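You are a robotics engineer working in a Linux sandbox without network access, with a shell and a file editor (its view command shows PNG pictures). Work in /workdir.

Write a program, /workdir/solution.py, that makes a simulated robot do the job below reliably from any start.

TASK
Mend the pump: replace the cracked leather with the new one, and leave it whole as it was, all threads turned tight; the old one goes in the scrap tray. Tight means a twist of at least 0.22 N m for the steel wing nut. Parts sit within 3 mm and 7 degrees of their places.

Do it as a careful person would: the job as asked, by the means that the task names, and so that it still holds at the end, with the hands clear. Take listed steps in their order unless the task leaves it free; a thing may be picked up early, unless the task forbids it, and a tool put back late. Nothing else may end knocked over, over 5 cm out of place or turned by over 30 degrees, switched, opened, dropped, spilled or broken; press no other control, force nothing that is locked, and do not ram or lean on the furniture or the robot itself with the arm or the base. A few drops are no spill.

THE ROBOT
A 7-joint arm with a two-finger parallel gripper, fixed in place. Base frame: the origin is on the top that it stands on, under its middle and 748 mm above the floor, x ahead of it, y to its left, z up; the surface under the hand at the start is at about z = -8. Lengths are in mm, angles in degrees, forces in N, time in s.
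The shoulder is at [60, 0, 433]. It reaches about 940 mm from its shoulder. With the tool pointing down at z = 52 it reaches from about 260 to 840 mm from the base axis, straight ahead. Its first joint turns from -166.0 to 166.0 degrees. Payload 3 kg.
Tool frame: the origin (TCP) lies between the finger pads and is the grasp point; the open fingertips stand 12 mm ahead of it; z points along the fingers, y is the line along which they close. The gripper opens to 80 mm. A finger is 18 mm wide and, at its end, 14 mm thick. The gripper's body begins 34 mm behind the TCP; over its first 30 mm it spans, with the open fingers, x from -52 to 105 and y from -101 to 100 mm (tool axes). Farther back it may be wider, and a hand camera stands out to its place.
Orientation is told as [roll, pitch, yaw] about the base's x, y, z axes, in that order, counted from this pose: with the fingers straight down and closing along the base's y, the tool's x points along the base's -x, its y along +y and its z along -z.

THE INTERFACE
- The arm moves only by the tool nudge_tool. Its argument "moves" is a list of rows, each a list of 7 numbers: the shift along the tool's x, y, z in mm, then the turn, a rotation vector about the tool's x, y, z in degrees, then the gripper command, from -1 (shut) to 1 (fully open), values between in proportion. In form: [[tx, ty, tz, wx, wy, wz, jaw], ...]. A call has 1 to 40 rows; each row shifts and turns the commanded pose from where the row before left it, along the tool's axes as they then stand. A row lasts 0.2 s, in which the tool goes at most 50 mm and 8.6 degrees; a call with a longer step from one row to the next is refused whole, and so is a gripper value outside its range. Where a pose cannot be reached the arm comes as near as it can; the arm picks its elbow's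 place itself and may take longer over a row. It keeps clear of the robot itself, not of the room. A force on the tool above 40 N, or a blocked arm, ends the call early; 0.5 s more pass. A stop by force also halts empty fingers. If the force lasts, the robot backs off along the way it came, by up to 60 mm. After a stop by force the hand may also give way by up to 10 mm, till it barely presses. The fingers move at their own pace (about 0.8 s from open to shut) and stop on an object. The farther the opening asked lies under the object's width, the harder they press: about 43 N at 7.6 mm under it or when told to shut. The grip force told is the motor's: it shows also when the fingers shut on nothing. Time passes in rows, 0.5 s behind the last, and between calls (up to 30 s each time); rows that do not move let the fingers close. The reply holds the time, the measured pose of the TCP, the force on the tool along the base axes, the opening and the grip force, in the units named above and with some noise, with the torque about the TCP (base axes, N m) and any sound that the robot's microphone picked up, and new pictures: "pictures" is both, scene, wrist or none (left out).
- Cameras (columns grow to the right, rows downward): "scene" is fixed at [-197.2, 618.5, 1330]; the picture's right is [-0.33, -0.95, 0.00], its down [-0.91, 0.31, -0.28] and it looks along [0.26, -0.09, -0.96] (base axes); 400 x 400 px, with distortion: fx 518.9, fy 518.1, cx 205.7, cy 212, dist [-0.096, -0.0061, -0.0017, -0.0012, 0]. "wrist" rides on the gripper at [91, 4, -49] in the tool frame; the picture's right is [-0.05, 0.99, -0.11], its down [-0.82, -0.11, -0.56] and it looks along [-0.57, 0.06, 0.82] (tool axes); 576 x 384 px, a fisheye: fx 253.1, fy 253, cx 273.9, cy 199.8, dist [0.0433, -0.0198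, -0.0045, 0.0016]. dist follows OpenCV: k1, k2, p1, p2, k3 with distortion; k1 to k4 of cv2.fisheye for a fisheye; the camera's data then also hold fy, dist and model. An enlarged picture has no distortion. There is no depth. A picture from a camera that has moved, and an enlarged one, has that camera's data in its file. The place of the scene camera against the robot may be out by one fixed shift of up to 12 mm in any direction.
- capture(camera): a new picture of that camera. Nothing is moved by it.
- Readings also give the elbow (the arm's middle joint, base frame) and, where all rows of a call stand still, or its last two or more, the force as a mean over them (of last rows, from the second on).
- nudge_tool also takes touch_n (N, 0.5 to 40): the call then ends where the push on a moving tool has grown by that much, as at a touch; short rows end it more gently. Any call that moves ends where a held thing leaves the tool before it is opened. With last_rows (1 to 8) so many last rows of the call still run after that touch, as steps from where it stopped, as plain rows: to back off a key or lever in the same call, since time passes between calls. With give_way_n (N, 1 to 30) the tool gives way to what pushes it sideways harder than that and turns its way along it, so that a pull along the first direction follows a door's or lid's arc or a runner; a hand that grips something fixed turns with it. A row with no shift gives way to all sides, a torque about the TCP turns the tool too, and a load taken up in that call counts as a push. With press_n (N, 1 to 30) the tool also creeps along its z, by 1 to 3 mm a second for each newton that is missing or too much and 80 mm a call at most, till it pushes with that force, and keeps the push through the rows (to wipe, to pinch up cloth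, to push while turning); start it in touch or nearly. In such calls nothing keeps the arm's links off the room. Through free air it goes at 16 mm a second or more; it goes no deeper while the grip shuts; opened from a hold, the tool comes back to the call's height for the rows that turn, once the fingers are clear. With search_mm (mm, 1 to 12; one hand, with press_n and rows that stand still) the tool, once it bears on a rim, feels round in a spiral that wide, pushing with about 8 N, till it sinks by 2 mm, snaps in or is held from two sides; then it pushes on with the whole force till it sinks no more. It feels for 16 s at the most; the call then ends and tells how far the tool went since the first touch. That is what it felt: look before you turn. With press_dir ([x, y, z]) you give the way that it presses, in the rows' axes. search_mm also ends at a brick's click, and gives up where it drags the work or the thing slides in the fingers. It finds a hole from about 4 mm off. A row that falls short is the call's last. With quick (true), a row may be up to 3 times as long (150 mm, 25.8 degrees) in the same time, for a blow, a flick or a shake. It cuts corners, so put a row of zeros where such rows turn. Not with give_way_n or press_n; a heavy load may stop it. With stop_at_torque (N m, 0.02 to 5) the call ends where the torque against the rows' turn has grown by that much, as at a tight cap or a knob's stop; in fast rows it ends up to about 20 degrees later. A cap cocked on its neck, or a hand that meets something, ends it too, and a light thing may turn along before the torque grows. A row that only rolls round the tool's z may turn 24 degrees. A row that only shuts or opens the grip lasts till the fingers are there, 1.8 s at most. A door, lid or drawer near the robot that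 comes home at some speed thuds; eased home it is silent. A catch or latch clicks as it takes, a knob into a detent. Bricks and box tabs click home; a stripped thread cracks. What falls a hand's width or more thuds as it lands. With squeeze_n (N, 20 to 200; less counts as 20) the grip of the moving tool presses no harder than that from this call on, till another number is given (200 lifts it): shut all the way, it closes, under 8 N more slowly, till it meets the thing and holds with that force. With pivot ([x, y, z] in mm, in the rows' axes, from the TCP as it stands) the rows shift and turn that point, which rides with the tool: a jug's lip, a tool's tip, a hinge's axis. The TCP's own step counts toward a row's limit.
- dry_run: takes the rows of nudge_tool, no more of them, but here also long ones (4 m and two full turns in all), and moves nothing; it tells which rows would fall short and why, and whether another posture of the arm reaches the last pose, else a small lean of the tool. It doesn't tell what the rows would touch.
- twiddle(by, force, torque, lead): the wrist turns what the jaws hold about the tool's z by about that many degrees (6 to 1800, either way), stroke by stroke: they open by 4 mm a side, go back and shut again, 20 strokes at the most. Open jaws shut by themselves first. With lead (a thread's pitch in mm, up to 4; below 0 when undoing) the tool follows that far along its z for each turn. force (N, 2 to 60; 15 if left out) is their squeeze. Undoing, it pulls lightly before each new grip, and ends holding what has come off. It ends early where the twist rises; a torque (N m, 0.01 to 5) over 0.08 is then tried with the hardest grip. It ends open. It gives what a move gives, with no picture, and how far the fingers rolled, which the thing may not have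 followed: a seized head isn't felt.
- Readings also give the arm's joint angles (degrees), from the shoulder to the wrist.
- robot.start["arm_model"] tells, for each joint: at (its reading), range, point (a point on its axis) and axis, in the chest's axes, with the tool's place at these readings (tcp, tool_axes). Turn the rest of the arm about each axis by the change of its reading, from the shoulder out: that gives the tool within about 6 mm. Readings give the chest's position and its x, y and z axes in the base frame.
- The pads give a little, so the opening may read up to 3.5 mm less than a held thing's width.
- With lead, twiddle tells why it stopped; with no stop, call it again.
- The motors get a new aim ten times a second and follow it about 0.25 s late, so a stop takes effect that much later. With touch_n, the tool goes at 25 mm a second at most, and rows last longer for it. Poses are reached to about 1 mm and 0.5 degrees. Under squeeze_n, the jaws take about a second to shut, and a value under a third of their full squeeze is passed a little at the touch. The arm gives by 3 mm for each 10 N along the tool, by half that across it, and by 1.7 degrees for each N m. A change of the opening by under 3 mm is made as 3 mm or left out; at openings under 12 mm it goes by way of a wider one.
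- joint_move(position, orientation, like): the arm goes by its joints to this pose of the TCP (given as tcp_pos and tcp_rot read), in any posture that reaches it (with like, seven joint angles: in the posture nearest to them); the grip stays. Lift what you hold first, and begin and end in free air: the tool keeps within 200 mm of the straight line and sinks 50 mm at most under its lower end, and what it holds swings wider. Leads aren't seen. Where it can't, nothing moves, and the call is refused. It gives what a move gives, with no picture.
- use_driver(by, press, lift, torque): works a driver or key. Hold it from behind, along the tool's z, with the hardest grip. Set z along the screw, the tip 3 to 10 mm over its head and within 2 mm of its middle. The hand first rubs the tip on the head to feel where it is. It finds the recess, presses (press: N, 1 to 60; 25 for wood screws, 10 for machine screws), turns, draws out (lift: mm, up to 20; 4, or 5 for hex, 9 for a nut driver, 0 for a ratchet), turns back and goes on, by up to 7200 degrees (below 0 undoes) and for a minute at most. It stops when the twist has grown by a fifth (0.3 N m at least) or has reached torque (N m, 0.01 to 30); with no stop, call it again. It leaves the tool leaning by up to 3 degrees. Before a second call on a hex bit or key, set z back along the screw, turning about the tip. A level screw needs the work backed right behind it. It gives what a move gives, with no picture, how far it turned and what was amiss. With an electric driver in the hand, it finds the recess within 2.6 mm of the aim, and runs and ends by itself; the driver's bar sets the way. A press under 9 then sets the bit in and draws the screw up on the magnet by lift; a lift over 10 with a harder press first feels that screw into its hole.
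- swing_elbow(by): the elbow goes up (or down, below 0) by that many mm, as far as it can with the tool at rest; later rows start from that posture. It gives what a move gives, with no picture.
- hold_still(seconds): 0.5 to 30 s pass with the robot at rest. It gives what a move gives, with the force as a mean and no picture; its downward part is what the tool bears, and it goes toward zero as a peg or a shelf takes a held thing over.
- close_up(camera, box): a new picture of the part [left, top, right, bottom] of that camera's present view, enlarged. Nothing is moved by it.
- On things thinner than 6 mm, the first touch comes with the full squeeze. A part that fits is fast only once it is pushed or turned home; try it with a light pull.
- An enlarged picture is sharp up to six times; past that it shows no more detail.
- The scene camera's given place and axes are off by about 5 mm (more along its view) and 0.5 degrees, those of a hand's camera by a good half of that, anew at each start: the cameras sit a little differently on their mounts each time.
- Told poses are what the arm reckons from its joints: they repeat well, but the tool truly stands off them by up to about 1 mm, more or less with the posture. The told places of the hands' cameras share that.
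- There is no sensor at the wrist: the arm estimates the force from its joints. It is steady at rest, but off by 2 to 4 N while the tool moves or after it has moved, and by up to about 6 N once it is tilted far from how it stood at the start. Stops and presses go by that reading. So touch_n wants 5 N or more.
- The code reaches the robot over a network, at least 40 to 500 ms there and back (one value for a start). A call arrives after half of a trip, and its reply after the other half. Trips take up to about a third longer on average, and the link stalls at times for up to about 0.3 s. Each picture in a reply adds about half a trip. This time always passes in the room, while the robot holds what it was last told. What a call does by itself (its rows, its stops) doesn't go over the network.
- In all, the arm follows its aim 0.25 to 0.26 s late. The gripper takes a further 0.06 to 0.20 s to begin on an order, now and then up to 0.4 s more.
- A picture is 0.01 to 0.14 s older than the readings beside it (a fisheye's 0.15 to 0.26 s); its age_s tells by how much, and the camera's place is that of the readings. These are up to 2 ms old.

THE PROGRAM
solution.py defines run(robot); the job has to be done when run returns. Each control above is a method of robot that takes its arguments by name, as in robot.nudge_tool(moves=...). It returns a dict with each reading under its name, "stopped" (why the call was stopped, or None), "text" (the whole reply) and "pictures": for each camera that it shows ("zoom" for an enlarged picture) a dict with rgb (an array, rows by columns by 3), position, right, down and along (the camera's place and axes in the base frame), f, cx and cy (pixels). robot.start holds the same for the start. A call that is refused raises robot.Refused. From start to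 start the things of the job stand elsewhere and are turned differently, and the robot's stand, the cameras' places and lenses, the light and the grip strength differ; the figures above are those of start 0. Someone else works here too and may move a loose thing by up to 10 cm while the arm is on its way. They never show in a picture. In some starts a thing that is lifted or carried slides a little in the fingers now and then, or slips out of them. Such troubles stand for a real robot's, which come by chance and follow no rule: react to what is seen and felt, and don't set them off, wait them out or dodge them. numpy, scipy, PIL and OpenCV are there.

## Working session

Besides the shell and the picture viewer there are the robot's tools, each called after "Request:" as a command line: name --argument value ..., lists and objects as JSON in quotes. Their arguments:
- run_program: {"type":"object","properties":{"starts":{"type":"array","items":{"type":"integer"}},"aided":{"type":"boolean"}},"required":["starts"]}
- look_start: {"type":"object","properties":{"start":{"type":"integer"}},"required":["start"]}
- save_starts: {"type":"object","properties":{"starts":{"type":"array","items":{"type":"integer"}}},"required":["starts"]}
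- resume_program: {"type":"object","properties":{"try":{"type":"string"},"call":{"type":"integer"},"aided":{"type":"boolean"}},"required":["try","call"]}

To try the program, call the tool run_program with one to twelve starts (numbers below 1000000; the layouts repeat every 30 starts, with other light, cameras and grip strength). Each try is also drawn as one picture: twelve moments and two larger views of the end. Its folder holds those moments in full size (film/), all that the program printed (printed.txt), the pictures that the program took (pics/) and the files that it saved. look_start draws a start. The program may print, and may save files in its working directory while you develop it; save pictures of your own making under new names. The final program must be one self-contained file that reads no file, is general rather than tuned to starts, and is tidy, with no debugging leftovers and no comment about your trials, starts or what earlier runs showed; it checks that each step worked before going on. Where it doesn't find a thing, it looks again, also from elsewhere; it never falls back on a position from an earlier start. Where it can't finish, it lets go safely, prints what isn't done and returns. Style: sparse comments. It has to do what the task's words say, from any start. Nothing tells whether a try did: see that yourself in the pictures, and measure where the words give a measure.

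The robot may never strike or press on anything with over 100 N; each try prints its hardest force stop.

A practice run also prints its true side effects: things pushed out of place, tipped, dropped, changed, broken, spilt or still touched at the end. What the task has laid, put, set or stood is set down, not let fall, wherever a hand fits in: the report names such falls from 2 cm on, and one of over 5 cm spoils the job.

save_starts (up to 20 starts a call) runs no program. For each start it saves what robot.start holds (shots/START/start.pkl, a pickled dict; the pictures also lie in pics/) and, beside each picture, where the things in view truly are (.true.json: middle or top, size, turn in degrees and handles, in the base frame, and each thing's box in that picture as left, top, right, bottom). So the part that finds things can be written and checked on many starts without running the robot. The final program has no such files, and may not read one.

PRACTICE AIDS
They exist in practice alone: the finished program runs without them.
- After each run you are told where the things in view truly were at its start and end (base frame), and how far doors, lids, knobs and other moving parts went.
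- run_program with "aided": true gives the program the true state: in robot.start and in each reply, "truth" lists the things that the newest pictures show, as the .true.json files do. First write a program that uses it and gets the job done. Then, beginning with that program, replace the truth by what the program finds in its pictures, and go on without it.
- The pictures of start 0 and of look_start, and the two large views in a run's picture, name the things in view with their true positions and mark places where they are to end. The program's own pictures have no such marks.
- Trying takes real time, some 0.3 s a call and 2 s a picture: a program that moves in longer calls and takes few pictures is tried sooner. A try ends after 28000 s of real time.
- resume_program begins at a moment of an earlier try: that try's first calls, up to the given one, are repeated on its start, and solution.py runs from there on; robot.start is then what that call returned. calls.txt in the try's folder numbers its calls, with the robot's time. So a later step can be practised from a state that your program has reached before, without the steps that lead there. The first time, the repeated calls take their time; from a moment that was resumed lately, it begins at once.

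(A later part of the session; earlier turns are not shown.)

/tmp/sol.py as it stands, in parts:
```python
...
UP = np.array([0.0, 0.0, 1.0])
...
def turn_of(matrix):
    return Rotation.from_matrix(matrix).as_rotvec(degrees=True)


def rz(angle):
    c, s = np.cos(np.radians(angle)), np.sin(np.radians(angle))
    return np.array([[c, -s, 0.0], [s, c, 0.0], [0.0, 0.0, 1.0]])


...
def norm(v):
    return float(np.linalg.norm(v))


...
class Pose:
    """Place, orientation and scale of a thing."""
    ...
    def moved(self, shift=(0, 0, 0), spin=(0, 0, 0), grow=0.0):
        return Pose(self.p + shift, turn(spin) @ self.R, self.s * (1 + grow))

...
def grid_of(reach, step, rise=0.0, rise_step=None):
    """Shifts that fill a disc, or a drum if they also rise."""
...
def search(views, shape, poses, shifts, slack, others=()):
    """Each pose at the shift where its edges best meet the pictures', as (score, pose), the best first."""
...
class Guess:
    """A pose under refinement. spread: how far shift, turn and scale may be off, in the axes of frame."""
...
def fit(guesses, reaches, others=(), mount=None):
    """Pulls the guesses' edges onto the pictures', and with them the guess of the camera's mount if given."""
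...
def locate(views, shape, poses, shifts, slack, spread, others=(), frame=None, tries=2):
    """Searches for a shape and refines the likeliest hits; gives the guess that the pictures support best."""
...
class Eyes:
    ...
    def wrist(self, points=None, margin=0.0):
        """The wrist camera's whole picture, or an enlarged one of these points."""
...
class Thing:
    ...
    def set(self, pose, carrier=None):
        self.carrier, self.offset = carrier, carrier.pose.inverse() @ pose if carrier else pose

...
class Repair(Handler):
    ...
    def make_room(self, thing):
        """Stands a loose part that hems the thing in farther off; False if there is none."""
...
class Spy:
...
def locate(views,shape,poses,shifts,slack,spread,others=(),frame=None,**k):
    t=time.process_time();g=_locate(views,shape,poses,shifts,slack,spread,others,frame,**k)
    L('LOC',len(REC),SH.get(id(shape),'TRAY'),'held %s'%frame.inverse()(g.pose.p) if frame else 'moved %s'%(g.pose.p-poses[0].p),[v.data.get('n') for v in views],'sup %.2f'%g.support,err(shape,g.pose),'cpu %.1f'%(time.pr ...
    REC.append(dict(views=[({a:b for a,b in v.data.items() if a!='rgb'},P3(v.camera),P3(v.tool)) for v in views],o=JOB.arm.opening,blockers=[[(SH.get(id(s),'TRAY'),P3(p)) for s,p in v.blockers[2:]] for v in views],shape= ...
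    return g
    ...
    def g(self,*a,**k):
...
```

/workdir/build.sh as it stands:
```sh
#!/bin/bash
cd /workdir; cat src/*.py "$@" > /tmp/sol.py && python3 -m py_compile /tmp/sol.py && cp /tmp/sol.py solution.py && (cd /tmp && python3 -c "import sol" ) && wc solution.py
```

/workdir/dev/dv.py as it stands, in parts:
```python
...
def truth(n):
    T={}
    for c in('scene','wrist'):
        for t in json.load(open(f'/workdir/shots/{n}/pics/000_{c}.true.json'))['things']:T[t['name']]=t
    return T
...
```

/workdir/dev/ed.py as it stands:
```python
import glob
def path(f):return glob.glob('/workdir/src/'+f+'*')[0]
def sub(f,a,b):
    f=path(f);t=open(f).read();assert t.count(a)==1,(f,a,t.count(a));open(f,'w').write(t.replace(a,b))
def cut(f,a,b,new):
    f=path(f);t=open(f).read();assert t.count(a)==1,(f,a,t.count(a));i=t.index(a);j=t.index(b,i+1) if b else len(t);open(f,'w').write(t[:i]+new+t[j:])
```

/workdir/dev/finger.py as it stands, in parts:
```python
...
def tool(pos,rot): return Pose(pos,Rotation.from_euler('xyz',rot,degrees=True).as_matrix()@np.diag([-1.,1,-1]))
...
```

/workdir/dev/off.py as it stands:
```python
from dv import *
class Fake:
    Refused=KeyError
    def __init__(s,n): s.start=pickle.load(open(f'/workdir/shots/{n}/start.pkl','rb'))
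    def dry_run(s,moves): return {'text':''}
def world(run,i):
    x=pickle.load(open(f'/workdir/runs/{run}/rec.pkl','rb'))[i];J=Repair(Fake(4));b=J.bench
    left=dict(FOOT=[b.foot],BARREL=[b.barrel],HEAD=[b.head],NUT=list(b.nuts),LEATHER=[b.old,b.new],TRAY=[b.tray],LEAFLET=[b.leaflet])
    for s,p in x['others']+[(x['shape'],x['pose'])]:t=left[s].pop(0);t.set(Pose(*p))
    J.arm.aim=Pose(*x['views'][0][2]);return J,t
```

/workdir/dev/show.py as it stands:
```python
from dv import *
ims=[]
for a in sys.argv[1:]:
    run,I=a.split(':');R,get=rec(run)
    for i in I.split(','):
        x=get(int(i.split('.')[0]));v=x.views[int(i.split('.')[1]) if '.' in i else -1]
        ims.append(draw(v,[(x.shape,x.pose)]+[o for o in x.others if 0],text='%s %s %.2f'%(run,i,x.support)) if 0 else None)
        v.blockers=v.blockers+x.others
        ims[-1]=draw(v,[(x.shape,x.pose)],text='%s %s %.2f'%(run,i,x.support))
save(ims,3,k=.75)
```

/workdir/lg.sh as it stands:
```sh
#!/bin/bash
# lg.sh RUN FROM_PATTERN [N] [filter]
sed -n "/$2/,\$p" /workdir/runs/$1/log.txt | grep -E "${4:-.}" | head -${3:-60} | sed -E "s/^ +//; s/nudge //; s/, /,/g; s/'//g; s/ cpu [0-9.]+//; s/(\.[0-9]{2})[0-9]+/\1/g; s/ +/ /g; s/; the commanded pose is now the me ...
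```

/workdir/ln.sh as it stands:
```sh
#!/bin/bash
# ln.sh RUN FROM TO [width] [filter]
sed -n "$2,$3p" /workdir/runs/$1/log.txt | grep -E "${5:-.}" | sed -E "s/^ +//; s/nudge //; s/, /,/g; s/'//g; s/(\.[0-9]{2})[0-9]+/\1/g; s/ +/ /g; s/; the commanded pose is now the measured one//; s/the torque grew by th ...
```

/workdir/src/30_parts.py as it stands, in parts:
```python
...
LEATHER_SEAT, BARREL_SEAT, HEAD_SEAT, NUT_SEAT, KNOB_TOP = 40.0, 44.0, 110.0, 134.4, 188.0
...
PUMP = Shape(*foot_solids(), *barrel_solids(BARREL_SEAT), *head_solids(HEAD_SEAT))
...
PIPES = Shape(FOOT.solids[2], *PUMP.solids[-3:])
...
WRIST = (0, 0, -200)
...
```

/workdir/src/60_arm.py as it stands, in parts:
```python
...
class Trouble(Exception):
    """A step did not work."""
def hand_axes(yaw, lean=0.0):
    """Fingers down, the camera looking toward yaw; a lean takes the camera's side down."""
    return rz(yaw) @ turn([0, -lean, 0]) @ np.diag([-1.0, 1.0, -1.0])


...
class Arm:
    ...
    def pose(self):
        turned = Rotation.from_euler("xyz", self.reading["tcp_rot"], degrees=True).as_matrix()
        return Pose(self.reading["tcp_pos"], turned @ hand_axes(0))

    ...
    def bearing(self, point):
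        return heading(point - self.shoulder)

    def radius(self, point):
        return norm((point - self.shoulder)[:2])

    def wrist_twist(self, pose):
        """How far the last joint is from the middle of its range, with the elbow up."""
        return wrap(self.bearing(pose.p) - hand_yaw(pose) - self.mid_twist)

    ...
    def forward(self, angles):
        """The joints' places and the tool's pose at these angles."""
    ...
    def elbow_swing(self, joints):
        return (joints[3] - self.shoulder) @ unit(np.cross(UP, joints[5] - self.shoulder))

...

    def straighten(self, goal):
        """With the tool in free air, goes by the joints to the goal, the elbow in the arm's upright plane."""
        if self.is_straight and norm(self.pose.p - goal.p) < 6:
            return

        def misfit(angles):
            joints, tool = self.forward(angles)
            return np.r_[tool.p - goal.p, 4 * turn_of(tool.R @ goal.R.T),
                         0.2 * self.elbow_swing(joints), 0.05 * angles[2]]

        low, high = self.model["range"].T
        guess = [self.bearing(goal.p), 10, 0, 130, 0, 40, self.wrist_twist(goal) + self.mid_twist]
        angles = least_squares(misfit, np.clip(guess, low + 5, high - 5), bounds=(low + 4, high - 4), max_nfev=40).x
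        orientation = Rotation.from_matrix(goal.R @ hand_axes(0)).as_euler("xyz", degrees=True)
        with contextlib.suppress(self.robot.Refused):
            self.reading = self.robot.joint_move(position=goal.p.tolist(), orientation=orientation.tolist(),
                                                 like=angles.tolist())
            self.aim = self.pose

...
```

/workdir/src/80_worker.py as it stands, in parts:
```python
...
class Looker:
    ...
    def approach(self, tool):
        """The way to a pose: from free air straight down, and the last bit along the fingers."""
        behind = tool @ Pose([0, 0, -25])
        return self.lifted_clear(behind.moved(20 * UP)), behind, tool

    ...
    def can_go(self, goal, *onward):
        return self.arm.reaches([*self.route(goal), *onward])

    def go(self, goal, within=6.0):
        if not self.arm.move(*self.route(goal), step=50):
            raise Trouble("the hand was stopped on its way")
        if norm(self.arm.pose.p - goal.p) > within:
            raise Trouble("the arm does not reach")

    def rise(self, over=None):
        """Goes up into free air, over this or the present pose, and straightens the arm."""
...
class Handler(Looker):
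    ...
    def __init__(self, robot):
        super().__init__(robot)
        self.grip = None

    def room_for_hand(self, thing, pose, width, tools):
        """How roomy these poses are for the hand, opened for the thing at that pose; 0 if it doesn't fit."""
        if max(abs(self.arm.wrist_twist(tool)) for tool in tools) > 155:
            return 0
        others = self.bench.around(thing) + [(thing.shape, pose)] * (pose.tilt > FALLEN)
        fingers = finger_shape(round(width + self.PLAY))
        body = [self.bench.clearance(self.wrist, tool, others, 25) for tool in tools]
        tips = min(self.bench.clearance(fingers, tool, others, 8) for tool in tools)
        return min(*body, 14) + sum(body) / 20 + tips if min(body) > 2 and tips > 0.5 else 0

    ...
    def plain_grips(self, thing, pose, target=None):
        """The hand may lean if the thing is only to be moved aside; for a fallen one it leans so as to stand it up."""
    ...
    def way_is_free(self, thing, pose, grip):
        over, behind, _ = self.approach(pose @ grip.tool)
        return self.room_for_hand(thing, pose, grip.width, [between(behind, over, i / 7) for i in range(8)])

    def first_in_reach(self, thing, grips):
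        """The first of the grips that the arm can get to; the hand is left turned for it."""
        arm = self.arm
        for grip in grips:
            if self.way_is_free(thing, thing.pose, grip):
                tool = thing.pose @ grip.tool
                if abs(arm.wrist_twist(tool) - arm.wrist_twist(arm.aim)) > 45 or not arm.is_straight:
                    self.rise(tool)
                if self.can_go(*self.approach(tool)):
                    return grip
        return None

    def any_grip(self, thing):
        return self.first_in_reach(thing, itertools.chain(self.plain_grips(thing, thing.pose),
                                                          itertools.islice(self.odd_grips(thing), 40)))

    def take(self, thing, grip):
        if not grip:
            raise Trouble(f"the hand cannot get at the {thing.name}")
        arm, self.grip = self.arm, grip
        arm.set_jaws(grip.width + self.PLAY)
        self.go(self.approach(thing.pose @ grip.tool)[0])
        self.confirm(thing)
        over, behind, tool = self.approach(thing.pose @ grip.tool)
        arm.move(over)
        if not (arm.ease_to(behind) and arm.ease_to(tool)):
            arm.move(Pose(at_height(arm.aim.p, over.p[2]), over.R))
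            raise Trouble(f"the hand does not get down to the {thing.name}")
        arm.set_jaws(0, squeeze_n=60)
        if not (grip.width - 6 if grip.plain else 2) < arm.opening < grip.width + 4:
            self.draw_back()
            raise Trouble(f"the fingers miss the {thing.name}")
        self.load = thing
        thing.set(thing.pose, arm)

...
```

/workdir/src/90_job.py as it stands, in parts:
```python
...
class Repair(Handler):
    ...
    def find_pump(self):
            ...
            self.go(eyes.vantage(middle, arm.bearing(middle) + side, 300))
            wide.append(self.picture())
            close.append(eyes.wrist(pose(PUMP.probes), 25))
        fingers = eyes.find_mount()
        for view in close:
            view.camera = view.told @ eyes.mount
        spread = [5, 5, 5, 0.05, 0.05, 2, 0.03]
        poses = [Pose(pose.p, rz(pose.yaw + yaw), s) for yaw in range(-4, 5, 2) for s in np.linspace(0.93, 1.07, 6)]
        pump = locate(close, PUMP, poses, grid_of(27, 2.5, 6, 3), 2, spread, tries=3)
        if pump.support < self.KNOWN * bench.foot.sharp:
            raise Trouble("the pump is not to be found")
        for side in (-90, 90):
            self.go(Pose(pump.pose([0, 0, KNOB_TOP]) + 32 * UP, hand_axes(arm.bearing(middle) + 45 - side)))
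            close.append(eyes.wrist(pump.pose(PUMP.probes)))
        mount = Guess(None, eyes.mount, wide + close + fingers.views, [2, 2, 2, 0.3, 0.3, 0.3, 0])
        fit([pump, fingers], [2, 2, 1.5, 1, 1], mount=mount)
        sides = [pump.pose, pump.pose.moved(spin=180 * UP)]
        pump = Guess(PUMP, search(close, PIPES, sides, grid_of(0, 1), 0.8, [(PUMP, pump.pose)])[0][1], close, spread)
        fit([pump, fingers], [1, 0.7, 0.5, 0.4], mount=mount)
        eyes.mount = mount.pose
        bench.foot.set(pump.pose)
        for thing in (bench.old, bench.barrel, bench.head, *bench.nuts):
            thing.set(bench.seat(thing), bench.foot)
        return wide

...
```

```bash
cd /workdir; cat > ev.sh <<'E'
#!/bin/bash
# ev.sh RUN : compact events per start
for d in /workdir/runs/$1_start*; do echo -n "$(basename $d | sed 's/.*start//'): "; grep -nE '!!|force on|> make_room|out of reach|REFUSED|left the tool|blocked' $d/log.txt | sed -E "s/: *!! /:/; s/(first|second) wing nut/N/g; s/pump's head/H/; s/barrel/B/; s/new leather/L/; s/cracked leather/O/; s/: *#.*left the tool.*/:SLIP/; s/: *#.*force on.*/:FORCE/; s/: *#.*out of reach.*/:oor/; s/: *#.*blocked.*/:BLOCKED/; s/: *#.*REFUSED.*/:ref/; s/ row.*//; s/Lost the (.*) is not.*/lost\1/; s/Trouble the hand cannot get at the /noget/; s/SystemError.*/T/; s/DROP /D/; s/Trouble the //; s/: *> make_room.*/:room/; s/KINDS.*//" | awk -F: '{k=$NF; if(k!="" && k!=p && !(k~/^lost/ && p~/^D/)) printf "%s ",$0; p=k}' | cut -c1-${2:-260} | tr -d '\n'; echo; done
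E
chmod +x ev.sh; ./ev.sh 038; ./lg.sh 038_start152 'fit_part new' 45 '#|!!|take|any' 330 | sed 's/F \[.*g [0-9.]* //; s/out of reach,approached as far as the arm can/OOR/' | cut -c1-170 | head -32
```

```text
144: 997:SLIP 
145: 735:lostH 1196:SLIP 
146: 703:ref 724:oor 730:fingers miss the L 733:oor 734:ref 756:oor 762:fingers miss the L 765:oor 766:ref 788:oor 794:fingers miss the L 797:oor 798:ref 1330:SLIP 
147: 1103:SLIP 
148: 1126:SLIP 
149: 713:oor 714:ref 1238:SLIP 
150: 614:ref 1098:SLIP 
151: 1200:SLIP 
152: 581:oor 589:fingers miss the L 592:oor 593:arm does not reach 616:oor 624:fingers miss the L 627:oor 628:arm does not reach 631:oor 659:fingers miss the L 662:oor 663:arm does not reach 666:oor 694:fingers miss the L 697:oor 698:arm does not reach 701:oor 729:
153: 697:ref 1199:SLIP 
155: 11:pump is not to be found 932:oor 1168:SLIP 
156: 1206:SLIP 
# 400 9 t 743.0 [232.6,616.1,310.2] [0.1,-0.3,142.1] j-3,2,51
# 402 26 t 749.4 [338.1,114.2,132.1] [0.0,-25.0,172.1] j-13,26,35
> any_grip new leather
> take new leather
# 405 1 t 751.4 [338.2,114.3,132.1] [0.1,-25.1,172.1] j-13,26,35
# 406 14 t 755.3 [224.2,133.6,78.5] [0.4,-0.5,179.2] j36,42,-32
# 408 1 t 756.8 [224.2,133.7,78.4] [0.5,-0.5,179.2] OOR: row 1 (row 1: joint 4,6 at its end (1 is at the shoulder); short by 3.0 mm and 1.0 degrees) j36,42,-32
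# 409 1 {touch_n: 8} t 758.6 [223.8,134.3,57.3] [0.0,-0.5,179.1] j17,19,-32
# 410 1 {touch_n: 8} t 759.7 [223.9,134.2,57.3] [0.0,-0.5,179.1] OOR: row 1 (row 1: joint 4,6 at its end (1 is at the shoulder); short by 24.0 mm and 1.0 degrees) j17,19,
# 411 1 {squeeze_n: 60} t 761.1 [223.9,134.2,57.3] [0.0,-0.5,179.1] j17,19,-32
# 412 1 t 762.4 [223.9,134.2,57.2] [0.0,-0.5,179.1] j17,19,-32
# 413 1 t 763.4 [224.7,134.3,60.7] [0.0,-0.5,179.1] j21,24,-32
# 414 1 t 764.9 [224.6,134.3,61.2] [0.0,-0.5,179.1] j21,24,-32
# 415 4 t 766.5 [225.0,134.5,106.1] [0.0,-0.5,179.1] j53,60,-32
!! Trouble the fingers miss the new leather
# 416 10 t 768.5 [247.6,153.0,143.6] [0.1,0.0,179.1] OOR: row 3 (row 3: joint 4 at its end (1 is at the shoulder); short by 18.0 mm and 0.0 degrees) j17,69,-2
!! Trouble the arm does not reach
# 417 9 t 773.2 [355.9,240.5,310.6] [0.2,-0.3,179.1] j-118,39,50
# 418 joint 0 t 778.0 [354.2,239.8,309.9] [-0.1,0.1,179.4] j0,0,39
# 419 3 t 779.5 [354.4,240.7,311.1] [0.0,0.1,179.4] j0,0,39
# 421 10 t 782.7 [337.8,127.2,132.2] [0.0,-25.1,179.2] j-9,21,35
# 423 dry would fall short: row 14,15 (row 14: the arm would meet the robots body; short by 4.0 mm and 0.0 degrees; no clear posture reaches the last pose fro
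> any_grip new leather
> take new leather
# 425 1 t 785.1 [337.6,127.2,132.5] [0.0,-25.0,179.2] j-9,21,35
# 426 12 t 788.6 [223.9,134.5,78.3] [0.4,-0.2,177.8] j36,42,-32
# 428 1 t 790.2 [223.8,134.5,78.3] [0.4,-0.3,177.8] OOR: row 1 (row 1: joint 4,6 at its end (1 is at the shoulder); short by 4.0 mm and 1.0 degrees) j36,42,-32
# 429 1 {touch_n: 8} t 792.0 [224.3,134.0,57.9] [0.0,-0.3,178.3] j17,20,-32
# 430 1 {touch_n: 8} t 793.3 [223.8,133.6,51.3] [0.1,-0.3,178.1] OOR: row 1 (row 1: joint 4,6 at its end (1 is at the shoulder); short by 19.0 mm and 0.0 degrees) j4,4,-3
# 431 1 {squeeze_n: 60} t 794.5 [223.8,133.7,51.4] [0.1,-0.3,178.1] j4,4,-32
# 432 1 t 795.8 [223.8,133.7,51.3] [0.1,-0.3,178.1] j4,4,-32
# 433 1 t 796.9 [223.6,133.8,55.7] [0.0,-0.3,178.1] j14,16,-32
```

```bash
cd /workdir && ./ln.sh 038_start144 993 999 220 | sed 's/F \[.*Tz/Tz/'; ./ln.sh 038_start155 1 30 200 'LOC|!!|>'; ./ln.sh 038_start155 929 934 330 '#|>' | sed 's/F \[.*g [0-9.]* //; s/out of reach,approached as far as the arm can/OOR/';  ./ln.sh 038_start149 700 716 330 '#|>' | sed 's/F \[.*g [0-9.]* //; s/out of reach,approached as far as the arm can/OOR/' | cut -c1-200; cd dev; cat > t13.py <<'E'
from off import *
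A=Arm(Fake(4))
def posture(self,goal):
    def misfit(angles):
        joints, tool = self.forward(angles)
        return np.r_[tool.p - goal.p, 4 * turn_of(tool.R @ goal.R.T), 0.2 * self.elbow_swing(joints), 0.05 * angles[2]]
    low, high = self.model["range"].T
    guess = [self.bearing(goal.p), 10, 0, 130, 0, 40, self.wrist_twist(goal) + self.mid_twist]
    r=least_squares(misfit, np.clip(guess, low + 5, high - 5), bounds=(low + 1, high - 1), max_nfev=40);return r.x,norm(r.fun[:6])
t=time.time()
for lean in(0,12,22,30,33):
    for r in(140,170,210,240,270):
        x,e=posture(A,Pose([60+r,0,26],hand_axes(170,lean)));print(lean,r,x[[1,2,3,4,5]].round(),'%.1f'%e,end=' | ')
    print()
print((time.time()-t)/25)
E
python3 t13.py
```

```text
# 689 1 t 1341.0 [249.8,483.5,161.7] [-0.2,0.3,130.6] Tz 0.06 o 19.2 g 0.1 j3,-4,23
# 690 1 {touch_n: 8} t 1342.3 [249.4,484.5,150.4] [0.2,-0.1,130.2] Tz 0.18 o 19.2 g 0.1 j2,-2,22
# 691 28 {stop_at_torque: 0.5} t 1345.4 [249.2,484.5,150.3] [0.3,-0.2,87.3] Tz 0.47 o 22.5 g 16.1 stopped in row 11: TORQUE j-4,5,22
# 692 11 {stop_at_torque: 0.5} t 1346.9 [249.1,484.6,150.3] [0.4,-0.2,86.3] Tz 0.55 o 21.6 g 15.4 stopped in row 3: TORQUE j-4,5,22
# 693 3 t 1348.3 [249.6,483.9,153.0] [0.1,0.2,101.4] Tz 0.0 o 16.5 g 1.7 stopped in row 3: the held thing left the tool j-1,1,22
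# 694 1 t 1349.5 [249.3,483.3,162.0] [0.1,0.3,102.2] Tz 0.04 o 19.5 g 0.0 j-1,1,23
= ((-8.03),False,(0.44))
> survey
> find_pump
> sight_pump
LOC 0 PUMP moved [-2.2 -0.2 5.6] [6,9,12,15] sup 0.26 err [-1.7 29.2 0.5] yaw -179.0 tilt 0.0/0 cpu 2.1
!! Trouble the pump is not to be found
> recover
> rise
> survey
> find_pump
> sight_pump
LOC 1 PUMP moved [-4.3 1.8 6. ] [26,29,32,35] sup 0.28 err [-1.7 29.2 0.9] yaw -179.4 tilt 0.0/0 cpu 2.3
> find_things
LOC 2 LEAFLET moved [-122.7 -83.5 0. ] [25,28,31,34] sup 0.60 err [-1.8 -0.7 0.7] yaw 0.2 tilt 0.0/0 cpu 6.3
LOC 3 LEATHER moved [-7.3 -3.4 0.2] [25,28,31,34] sup 0.47 err [-0.3 0.6 1.2] yaw -0.9 tilt 0.0/0 cpu 2.2
> fit_nut second wing nut
> fetch second wing nut
> rise
# 658 5 t 1264.3 [329.4,258.9,281.1] [0.0,-0.1,-167.7] OOR: row 4 (row 4: the arm would meet the robots body; short by 30.0 mm and 0.0 degrees) j-112,43,44
# 659 joint 0 t 1268.8 [333.9,262.7,310.3] [0.1,-0.1,-167.9] j0,0,40
> size_up second wing nut
# 497 dry would fall short: row 19,20,21,22 (row 19: the arm would meet the robots body; short by 9.0 mm and 0.0 degrees; another posture of the arm reaches
# 498 dry would fall short: row 20,21 (row 20: the arm would meet the robots body; short by 24.0 mm and 5.0 degrees; no clear posture reaches the last pose fr
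# 499 dry would fall short: row 22,23 (row 22: the arm would meet the robots body; short by 26.0 mm and 0.0 degrees; no clear posture reaches the last pose fr
# 500 dry would fall short: row 22 (row 22: the arm would meet the robots body; short by 23.0 mm and 0.0 degrees; no clear posture reaches the last pose from h
# 501 dry would fall short: row 22,23 (row 22: the arm would meet the robots body; short by 9.0 mm and 0.0 degrees; no clear posture reaches the last pose fro
# 502 dry would fall short: row 20,21,22,23,24,25,26,27 (row 20: the arm would meet the robots body; short by 9.0 mm and 0.0 degrees; no clear posture r
# 504 20 t 843.9 [-49.8,277.7,157.6] [0.2,-4.7,-154.2] j53,-24,5
> see_cut
> any_grip new leather
> rise
# 506 12 t 846.9 [-116.2,317.7,241.4] [0.0,-2.0,-119.1] OOR: row 8 (row 8: the arm would meet the robots body; short by 9.0 mm and 3.0 degrees) j107,-35,33
# 507 joint_move REFUSED it found no way there; nothing moved
> take new leather
0 140 [ 47.   0. 173.   0. -32.] 38.9 | 0 170 [ 44.   0. 173.   0. -32.] 24.6 | 0 210 [ 44.   0. 170.   0. -32.] 9.0 | 0 240 [ 44.   0. 167.   0. -31.] 0.0 | 0 270 [ 41.   0. 164.   0. -25.] 0.0 | 
12 140 [ 47.  -0. 173.  -3. -28.] 8.1 | 12 170 [ 42.   0. 172.  -4. -22.] 0.0 | 12 210 [ 39.   0. 167.  -5. -14.] 0.0 | 12 240 [ 37.   0. 164.  -8.  -9.] 0.0 | 12 270 [ 37.   0. 159. -14.  -4.] 0.0 | 
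22 140 [ 40.   0. 171.  -8. -10.] 0.0 | 22 170 [ 38.   0. 168. -13.  -4.] 0.0 | 22 210 [ 37.   2. 162. -28.   4.] 0.6 | 22 240 [ 36.   0. 157.  36.  11.] 0.0 | 22 270 [ 35.   0. 154.  22.  13.] 0.0 | 
30 140 [ 39.   0. 166. -33.   6.] 0.2 | 30 170 [ 37.   0. 161.  42.  14.] 0.0 | 30 210 [ 36.   0. 158.  22.  17.] 0.0 | 30 240 [ 36.   0. 154.  15.  21.] 0.0 | 30 270 [ 36.   0. 149.  12.  24.] 0.0 | 
33 140 [ 38.   0. 163.  45.  14.] 0.3 | 33 170 [ 37.   0. 161.  29.  16.] 0.0 | 33 210 [ 36.   0. 156.  16.  21.] 0.0 | 33 240 [ 36.   0. 152.  13.  25.] 0.0 | 33 270 [ 37.   0. 148.  10.  29.] 0.0 | 
0.025857305526733397
```

```bash
cd /workdir && grep -h "LOC [01] PUMP" runs/0{29,3}*/log.txt | sed -E 's/.*moved \[ *([-0-9.]+) +([-0-9.]+) +([-0-9.]+) *\].*sup ([0-9.]+).*/\4:\3/' | sort | tr '\n' ' '; cd dev; python3 show.py 038_start155:0 >/dev/null; cd ..; grep -h 'LOC' runs/038_start155/log.txt | awk '{for(i=1;i<NF;i++) if($i=="sup") print $3,$(i+1)}' | sort | awk '{if($1!=p)printf "\n%s",$1; p=$1; printf " %s",$2}'
```

```text
0.26:5.6 0.28:6. 0.32:0. 0.35:-0.2 0.35:-5.2 0.35:2.3 0.35:2.7 0.36:-5.1 0.36:2.5 0.37:-0.6 0.37:1.1 0.38:1.3 0.39:-0.5 0.39:-4.3 0.39:1.5 0.40:-2.3 0.43:-1.1 0.43:-2.4 0.43:-5.2 0.43:0.6 0.43:0.8 0.43:2.1 0.43:4.2 0.43:6. 0.43:6. 0.43:8.4 0.43:8.5 0.44:0.1 0.44:0.1 0.44:0.8 0.45:2.8 0.46:-2.4 0.46:3. 0.46:3.2 0.47:-3.3 0.47:-3.3 0.47:1.4 0.47:3.3 0.47:3.4 0.48:-0.1 0.48:-0.4 0.48:-0.6 0.48:-3.4 0.48:1.4 0.48:3.4 0.49:-0.1 0.49:-5.1 0.49:2.6 0.49:6.4 0.50:-3.7 0.50:1.6 0.50:1.8 0.50:2.7 0.51:-3.7 0.51:-3.8 0.51:-5.1 0.51:4.6 0.52:-0.3 0.52:-0.9 0.52:-4.3 0.52:4.8 0.52:6.8 0.53:-0.2 0.53:-0.4 0.53:0.2 0.53:2.1 0.53:2.3 0.54:5.6 0.55:-0.9 0.55:2. 0.56:-3.6 0.56:-3.7 0.56:1.6 0.57:-3.6 0.59:3.4 0.59:3.6 
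BARREL 0.50 0.52 0.58 0.61 0.62 0.64 0.66 0.66 0.66
FOOT 0.41 0.41 0.42 0.42 0.43 0.43 0.44 0.44 0.44 0.44 0.45 0.46 0.46 0.46 0.47 0.47 0.47 0.47 0.48 0.48 0.48 0.48 0.48 0.49 0.49 0.49 0.49 0.51 0.51 0.55
HEAD 0.54 0.54 0.54 0.56 0.57 0.57 0.57 0.57 0.59
LEAFLET 0.60
LEATHER 0.47 0.63 0.66 0.74 0.75 0.76 0.77 0.78 0.78 0.81
NUT 0.46 0.54 0.55 0.55 0.56 0.58 0.60 0.62 0.62 0.64 0.64 0.65 0.66 0.67 0.68 0.68 0.68 0.69 0.69 0.69 0.69 0.69 0.69 0.70 0.70 0.71 0.71 0.72 0.72 0.72 0.72 0.72 0.73 0.73 0.73 0.73 0.74 0.76 0.76 0.77 0.78 0.79
PINCHED_LEATHER 0.56 0.56 0.57 0.57 0.66 0.67
PUMP 0.26 0.28
TRAY 0.33 0.37
```

View /workdir/v/a.png

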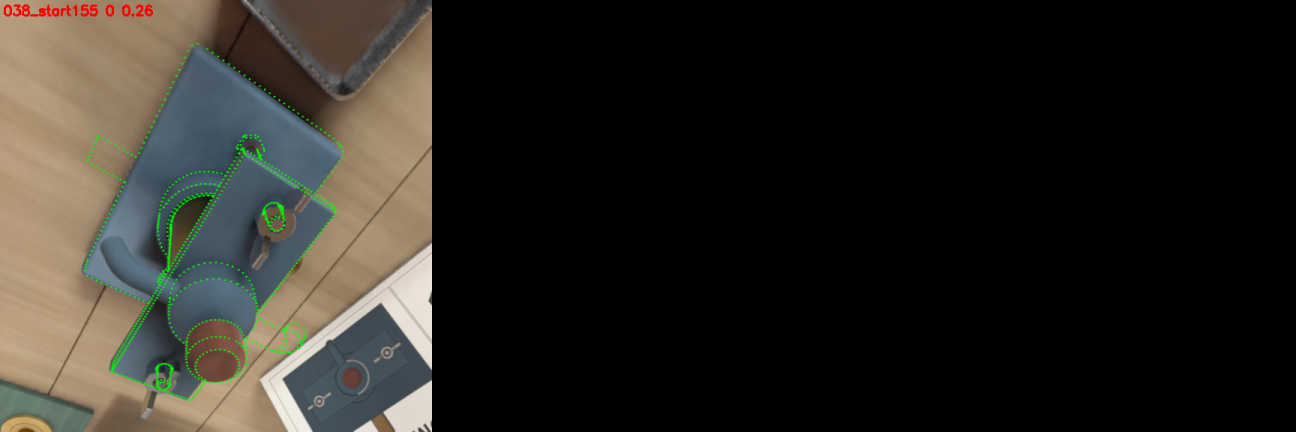

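```bash
cd /workdir/dev && python3 - <<'E'
from ed import *
cut('60','    def straighten(self, goal):','        orientation = Rotation.from_matrix(goal.R','''    def posture(self, goal):
        """The joint angles for the goal with the elbow in the arm's upright plane, and whether they get there."""
        def misfit(angles):
            joints, tool = self.forward(angles)
            return np.r_[tool.p - goal.p, 4 * turn_of(tool.R @ goal.R.T),
                         0.2 * self.elbow_swing(joints), 0.05 * angles[2]]

        low, high = self.model["range"].T
        guess = [self.bearing(goal.p), 10, 0, 130, 0, 40, self.wrist_twist(goal) + self.mid_twist]
        best = least_squares(misfit, np.clip(guess, low + 5, high - 5), bounds=(low + 3, high - 3), max_nfev=40)
        return best.x, norm(best.fun[:6]) < (0.3 if best.active_mask.any() else 8)

    def straighten(self, goal):
        """With the tool in free air, goes by the joints to the goal's posture."""
        if self.is_straight and norm(self.pose.p - goal.p) < 6:
            return
''')
sub('60','like=angles.tolist())','like=self.posture(goal)[0].tolist())')
cut('80','    def first_in_reach(self, thing, grips):','    def any_grip','''    def first_in_reach(self, thing, grips):
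        """The first grip that the arm can get to and that has not failed twice; the hand is left turned for it."""
        arm = self.arm
        for grip in grips:
            tool = thing.pose @ grip.tool
            misses = sum(norm(tool.p - other.p) < 5 and norm(tool.R - other.R) < 0.25 for other in self.missed)
            if misses < 2 and arm.posture(tool)[1] and self.way_is_free(thing, thing.pose, grip):
                if abs(arm.wrist_twist(tool) - arm.wrist_twist(arm.aim)) > 45 or not arm.is_straight:
                    self.rise(tool)
                if self.can_go(*self.approach(tool)):
                    return grip
        return None

''')
sub('80','''        if not grip:
            raise Trouble(f"the hand cannot get at the {thing.name}")
        arm, self.grip = self.arm, grip
''','''        if not grip:
            self.missed.clear()
            raise Trouble(f"the hand cannot get at the {thing.name}")
        self.missed.append(thing.pose @ grip.tool)
        arm, self.grip = self.arm, grip
''')
sub('80','''        self.load = thing
        thing.set(thing.pose, arm)''','''        self.missed.clear()
        self.load = thing
        thing.set(thing.pose, arm)''')
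sub('80','''        self.grip = None
''','''        self.grip = None
        self.missed = []
''')
cut('90','        pump = locate(close, PUMP, poses, grid_of(27','        eyes.mount = mount.pose','''        pump = locate(close, PUMP, poses, grid_of(27, 2.5, 9, 3), 2, spread, tries=3)
        mount = Guess(None, eyes.mount, [], [2, 2, 2, 0.3, 0.3, 0.3, 0])
        for nearer in ((), (135, -45)):
            for side in nearer:
                self.go(Pose(pump.pose([0, 0, KNOB_TOP]) + 32 * UP, hand_axes(arm.bearing(middle) + side)))
                close.append(eyes.wrist(pump.pose(PUMP.probes)))
            mount.views = wide + close + fingers.views
            fit([pump, fingers], [2, 2, 1.5, 1, 1], mount=mount)
            ways = [pump.pose, pump.pose.moved(spin=180 * UP)]
            pump = Guess(PUMP, search(close, PIPES, ways, grid_of(0, 1), 0.8, [(PUMP, pump.pose)])[0][1], close, spread)
            fit([pump, fingers], [1, 0.7, 0.5, 0.4], mount=mount)
            if pump.support < self.KNOWN * bench.foot.sharp:
                raise Trouble("the pump is not to be found")
''')
E
cat > t13.py <<'E'
from off import *
A=Arm(Fake(4))
for yaw in (170,140,100):
  for lean in(0,12,22,30):
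    print(yaw,lean,''.join('+' if A.posture(Pose([60+r,0,26],hand_axes(yaw,lean)))[1] else '.' for r in range(130,800,10)))
for lean in(-48,-26,14):
  for yaw in (0,60,100,180,-100):
    print(yaw,lean,''.join('+' if A.posture(Pose([60+r,0,26],hand_axes(yaw,lean)))[1] else '.' for r in range(130,800,10)))
E
python3 t13.py
```

```text
170 0 ............++++++++++++++++++++++++++++++++++++++++++++++++++++++.
170 12 .....+++++++++++++++++++++++++++++++++++++++++++++++++++++++++.....
170 22 ..+++++++.+++++++++++++++++++++++++++++++++++++++++++++++++........
170 30 +++.++++++++++++++++++++++++++++++++++++++++++++++++++++...........
140 0 ............++++++++++++++++++++++++++++++++++++++++++++++++++++++.
140 12 .....++++++++++..++++++++++++++++++++++++++++++++++++++++++++++....
140 22 ..+........+++++++++++++++++++++++++++++++++++++++++++++++++.......
140 30 ......++++++++++++++++++++++++++++++++++++++++++++++++++++.........
100 0 ............++++++++++++++++++++++++++++++++++++++++++++++++++++++.
100 12 ........++++++++++++++++++++++++++++++++++++++++++++++++++++++++++.
100 22 ..........+++++++++++++++++++++++++++++++++++++++++++++++++++++++..
100 30 ........++++++++++++++++++++++++++++++++++++++++++++++++++++++++...
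0 -48 ++++++++++++++++++++++++++++++++++++++++++++++++...................
60 -48 ++++++++++++++++++++++++++++++++++++++++++++++++++++++++...........
100 -48 +++++++++++++++++++++++++++++++++++++++++++++++++++++++++++++++++..
180 -48 .............................................................++++++
-100 -48 +++++++++++++++++++++++++++++++++++++++++++++++++++++++++++++++++..
0 -26 +++++++++++++++++++++++++++++++++++++++++++++++++++++++++..........
60 -26 +++++++++++++++++++++++++++++++++++++++++++++++++++++++++++++......
100 -26 +++++++++++++++++++++++++++++++++++++++++++++++++++++++++++++++++++
180 -26 ........................................+++++++++++++++++++++++++++
-100 -26 +++++++++++++++++++++++++++++++++++++++++++++++++++++++++++++++++++
0 14 ...........................++++++++++++++++++++++++++++++++++++++++
60 14 ..................+++++++++++++++++++++++++++++++++++++++++++++++++
100 14 .............++++++++++++++++++++++++++++++++++++++++++++++++++++..
180 14 .....+++++++++++++++++++++++++++++++++++++++++++++++++++++++++.....
-100 14 ........+++++++++++++++++++...............................+++++++..
```

```bash
cd /workdir/dev && python3 - <<'E'
from ed import *
sub('60','''upright plane, and whether they get there."""''','''upright plane."""''')
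cut('60','        best = least_squares(','    def straighten','''        return least_squares(misfit, np.clip(guess, low + 5, high - 5), bounds=(low + 4, high - 4), max_nfev=40).x

''')
sub('60','self.posture(goal)[0].tolist()','self.posture(goal).tolist()')
sub('80','misses < 2 and arm.posture(tool)[1] and','misses < 2 and')
sub('80','''        if max(abs(self.arm.wrist_twist(tool)) for tool in tools) > 155:''','''        if any(abs(self.arm.wrist_twist(tool)) > 155 or self.arm.radius(tool(WRIST)) < 243 for tool in tools):''')
E
cat > t14.py <<'E'
from off import *
for n in range(30):
    T=truth(n);J=Repair(Fake(n));b=J.bench
    br=T['brass pump barrel'] if 'brass pump barrel' in T else None
    if not br or 'new leather' not in T or 'hand pump foot' not in T:print(n,'?',end=' | ');continue
    f=T['hand pump foot'];s=f['size'][0]/180;z=f['foot_top_z'][0]
    b.foot.set(Pose([*br['centre'][:2],z],rz(f['yaw']),s));l=T['new leather'];b.new.set(Pose([*l['centre'][:2],l['foot_top_z'][0]],rz(l['yaw']),s))
    G=list(J.plain_grips(b.new,b.new.pose))
    print(n,'r%.0f'%J.arm.radius(b.new.pose.p),sorted(collections.Counter(round(180-(b.new.pose@g.tool).tilt) for g in G).keys()),end=' | ')
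E
python3 t14.py
```

```text
0 r215 [22, 30, 31, 33] | 1 r265 [12, 22, 30, 31, 33] | 2 r209 [12, 22, 30, 31, 33] | 3 r330 [0, 12, 22, 30, 31, 33] | 4 r169 [22, 30, 31, 33] | 5 r276 [0, 12, 22, 30, 31, 33] | 6 r242 [12, 22, 30, 31, 33] | 7 r281 [0, 12, 22, 30, 31, 33] | 8 r192 [22, 30, 31, 33] | 9 r307 [0, 12, 22, 30, 31, 33] | 10 r238 [30, 31, 33] | 11 r157 [30, 31, 33] | 12 r305 [0, 12, 22, 30, 31, 33] | 13 r293 [0, 12, 22, 30, 31, 33] | 14 r306 [0, 12, 22, 30, 31, 33] | 15 r296 [0, 12, 22, 30, 31, 33] | 16 r270 [22, 30, 31, 33] | 17 r166 [30, 31, 33] | 18 r274 [12, 22, 30, 31, 33] | 19 r290 [12, 22, 30, 31, 33] | 20 r253 [22, 30, 31, 33] | 21 r244 [0, 12, 22, 30, 31, 33] | 22 r177 [22, 30, 31, 33] | 23 r298 [0, 12, 22, 30, 31, 33] | 24 r255 [30, 31, 33] | 25 r247 [22, 30, 31, 33] | 26 r142 [30, 31, 33] | 27 r195 [22, 30, 31, 33] | 28 r260 [12, 22, 30, 31, 33] | 29 r294 [30, 31, 33] | 
```

```bash
cd /workdir && ./build.sh dev/spy.py && python3 dev/smoke.py 'J.fetch(b.new)' 'J.take_off(b.head)' 'J.take_off(b.nuts[0])' 'len(J.find_pump())' 2>&1 | tail; cp -r src /tmp/src_039
```

```text
 1750 10040 89755 solution.py
J.fetch(b.new) Trouble the hand finds no grip on the new leather
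J.take_off(b.head) -> None
J.take_off(b.nuts[0]) -> None
len(J.find_pump()) -> 4
```

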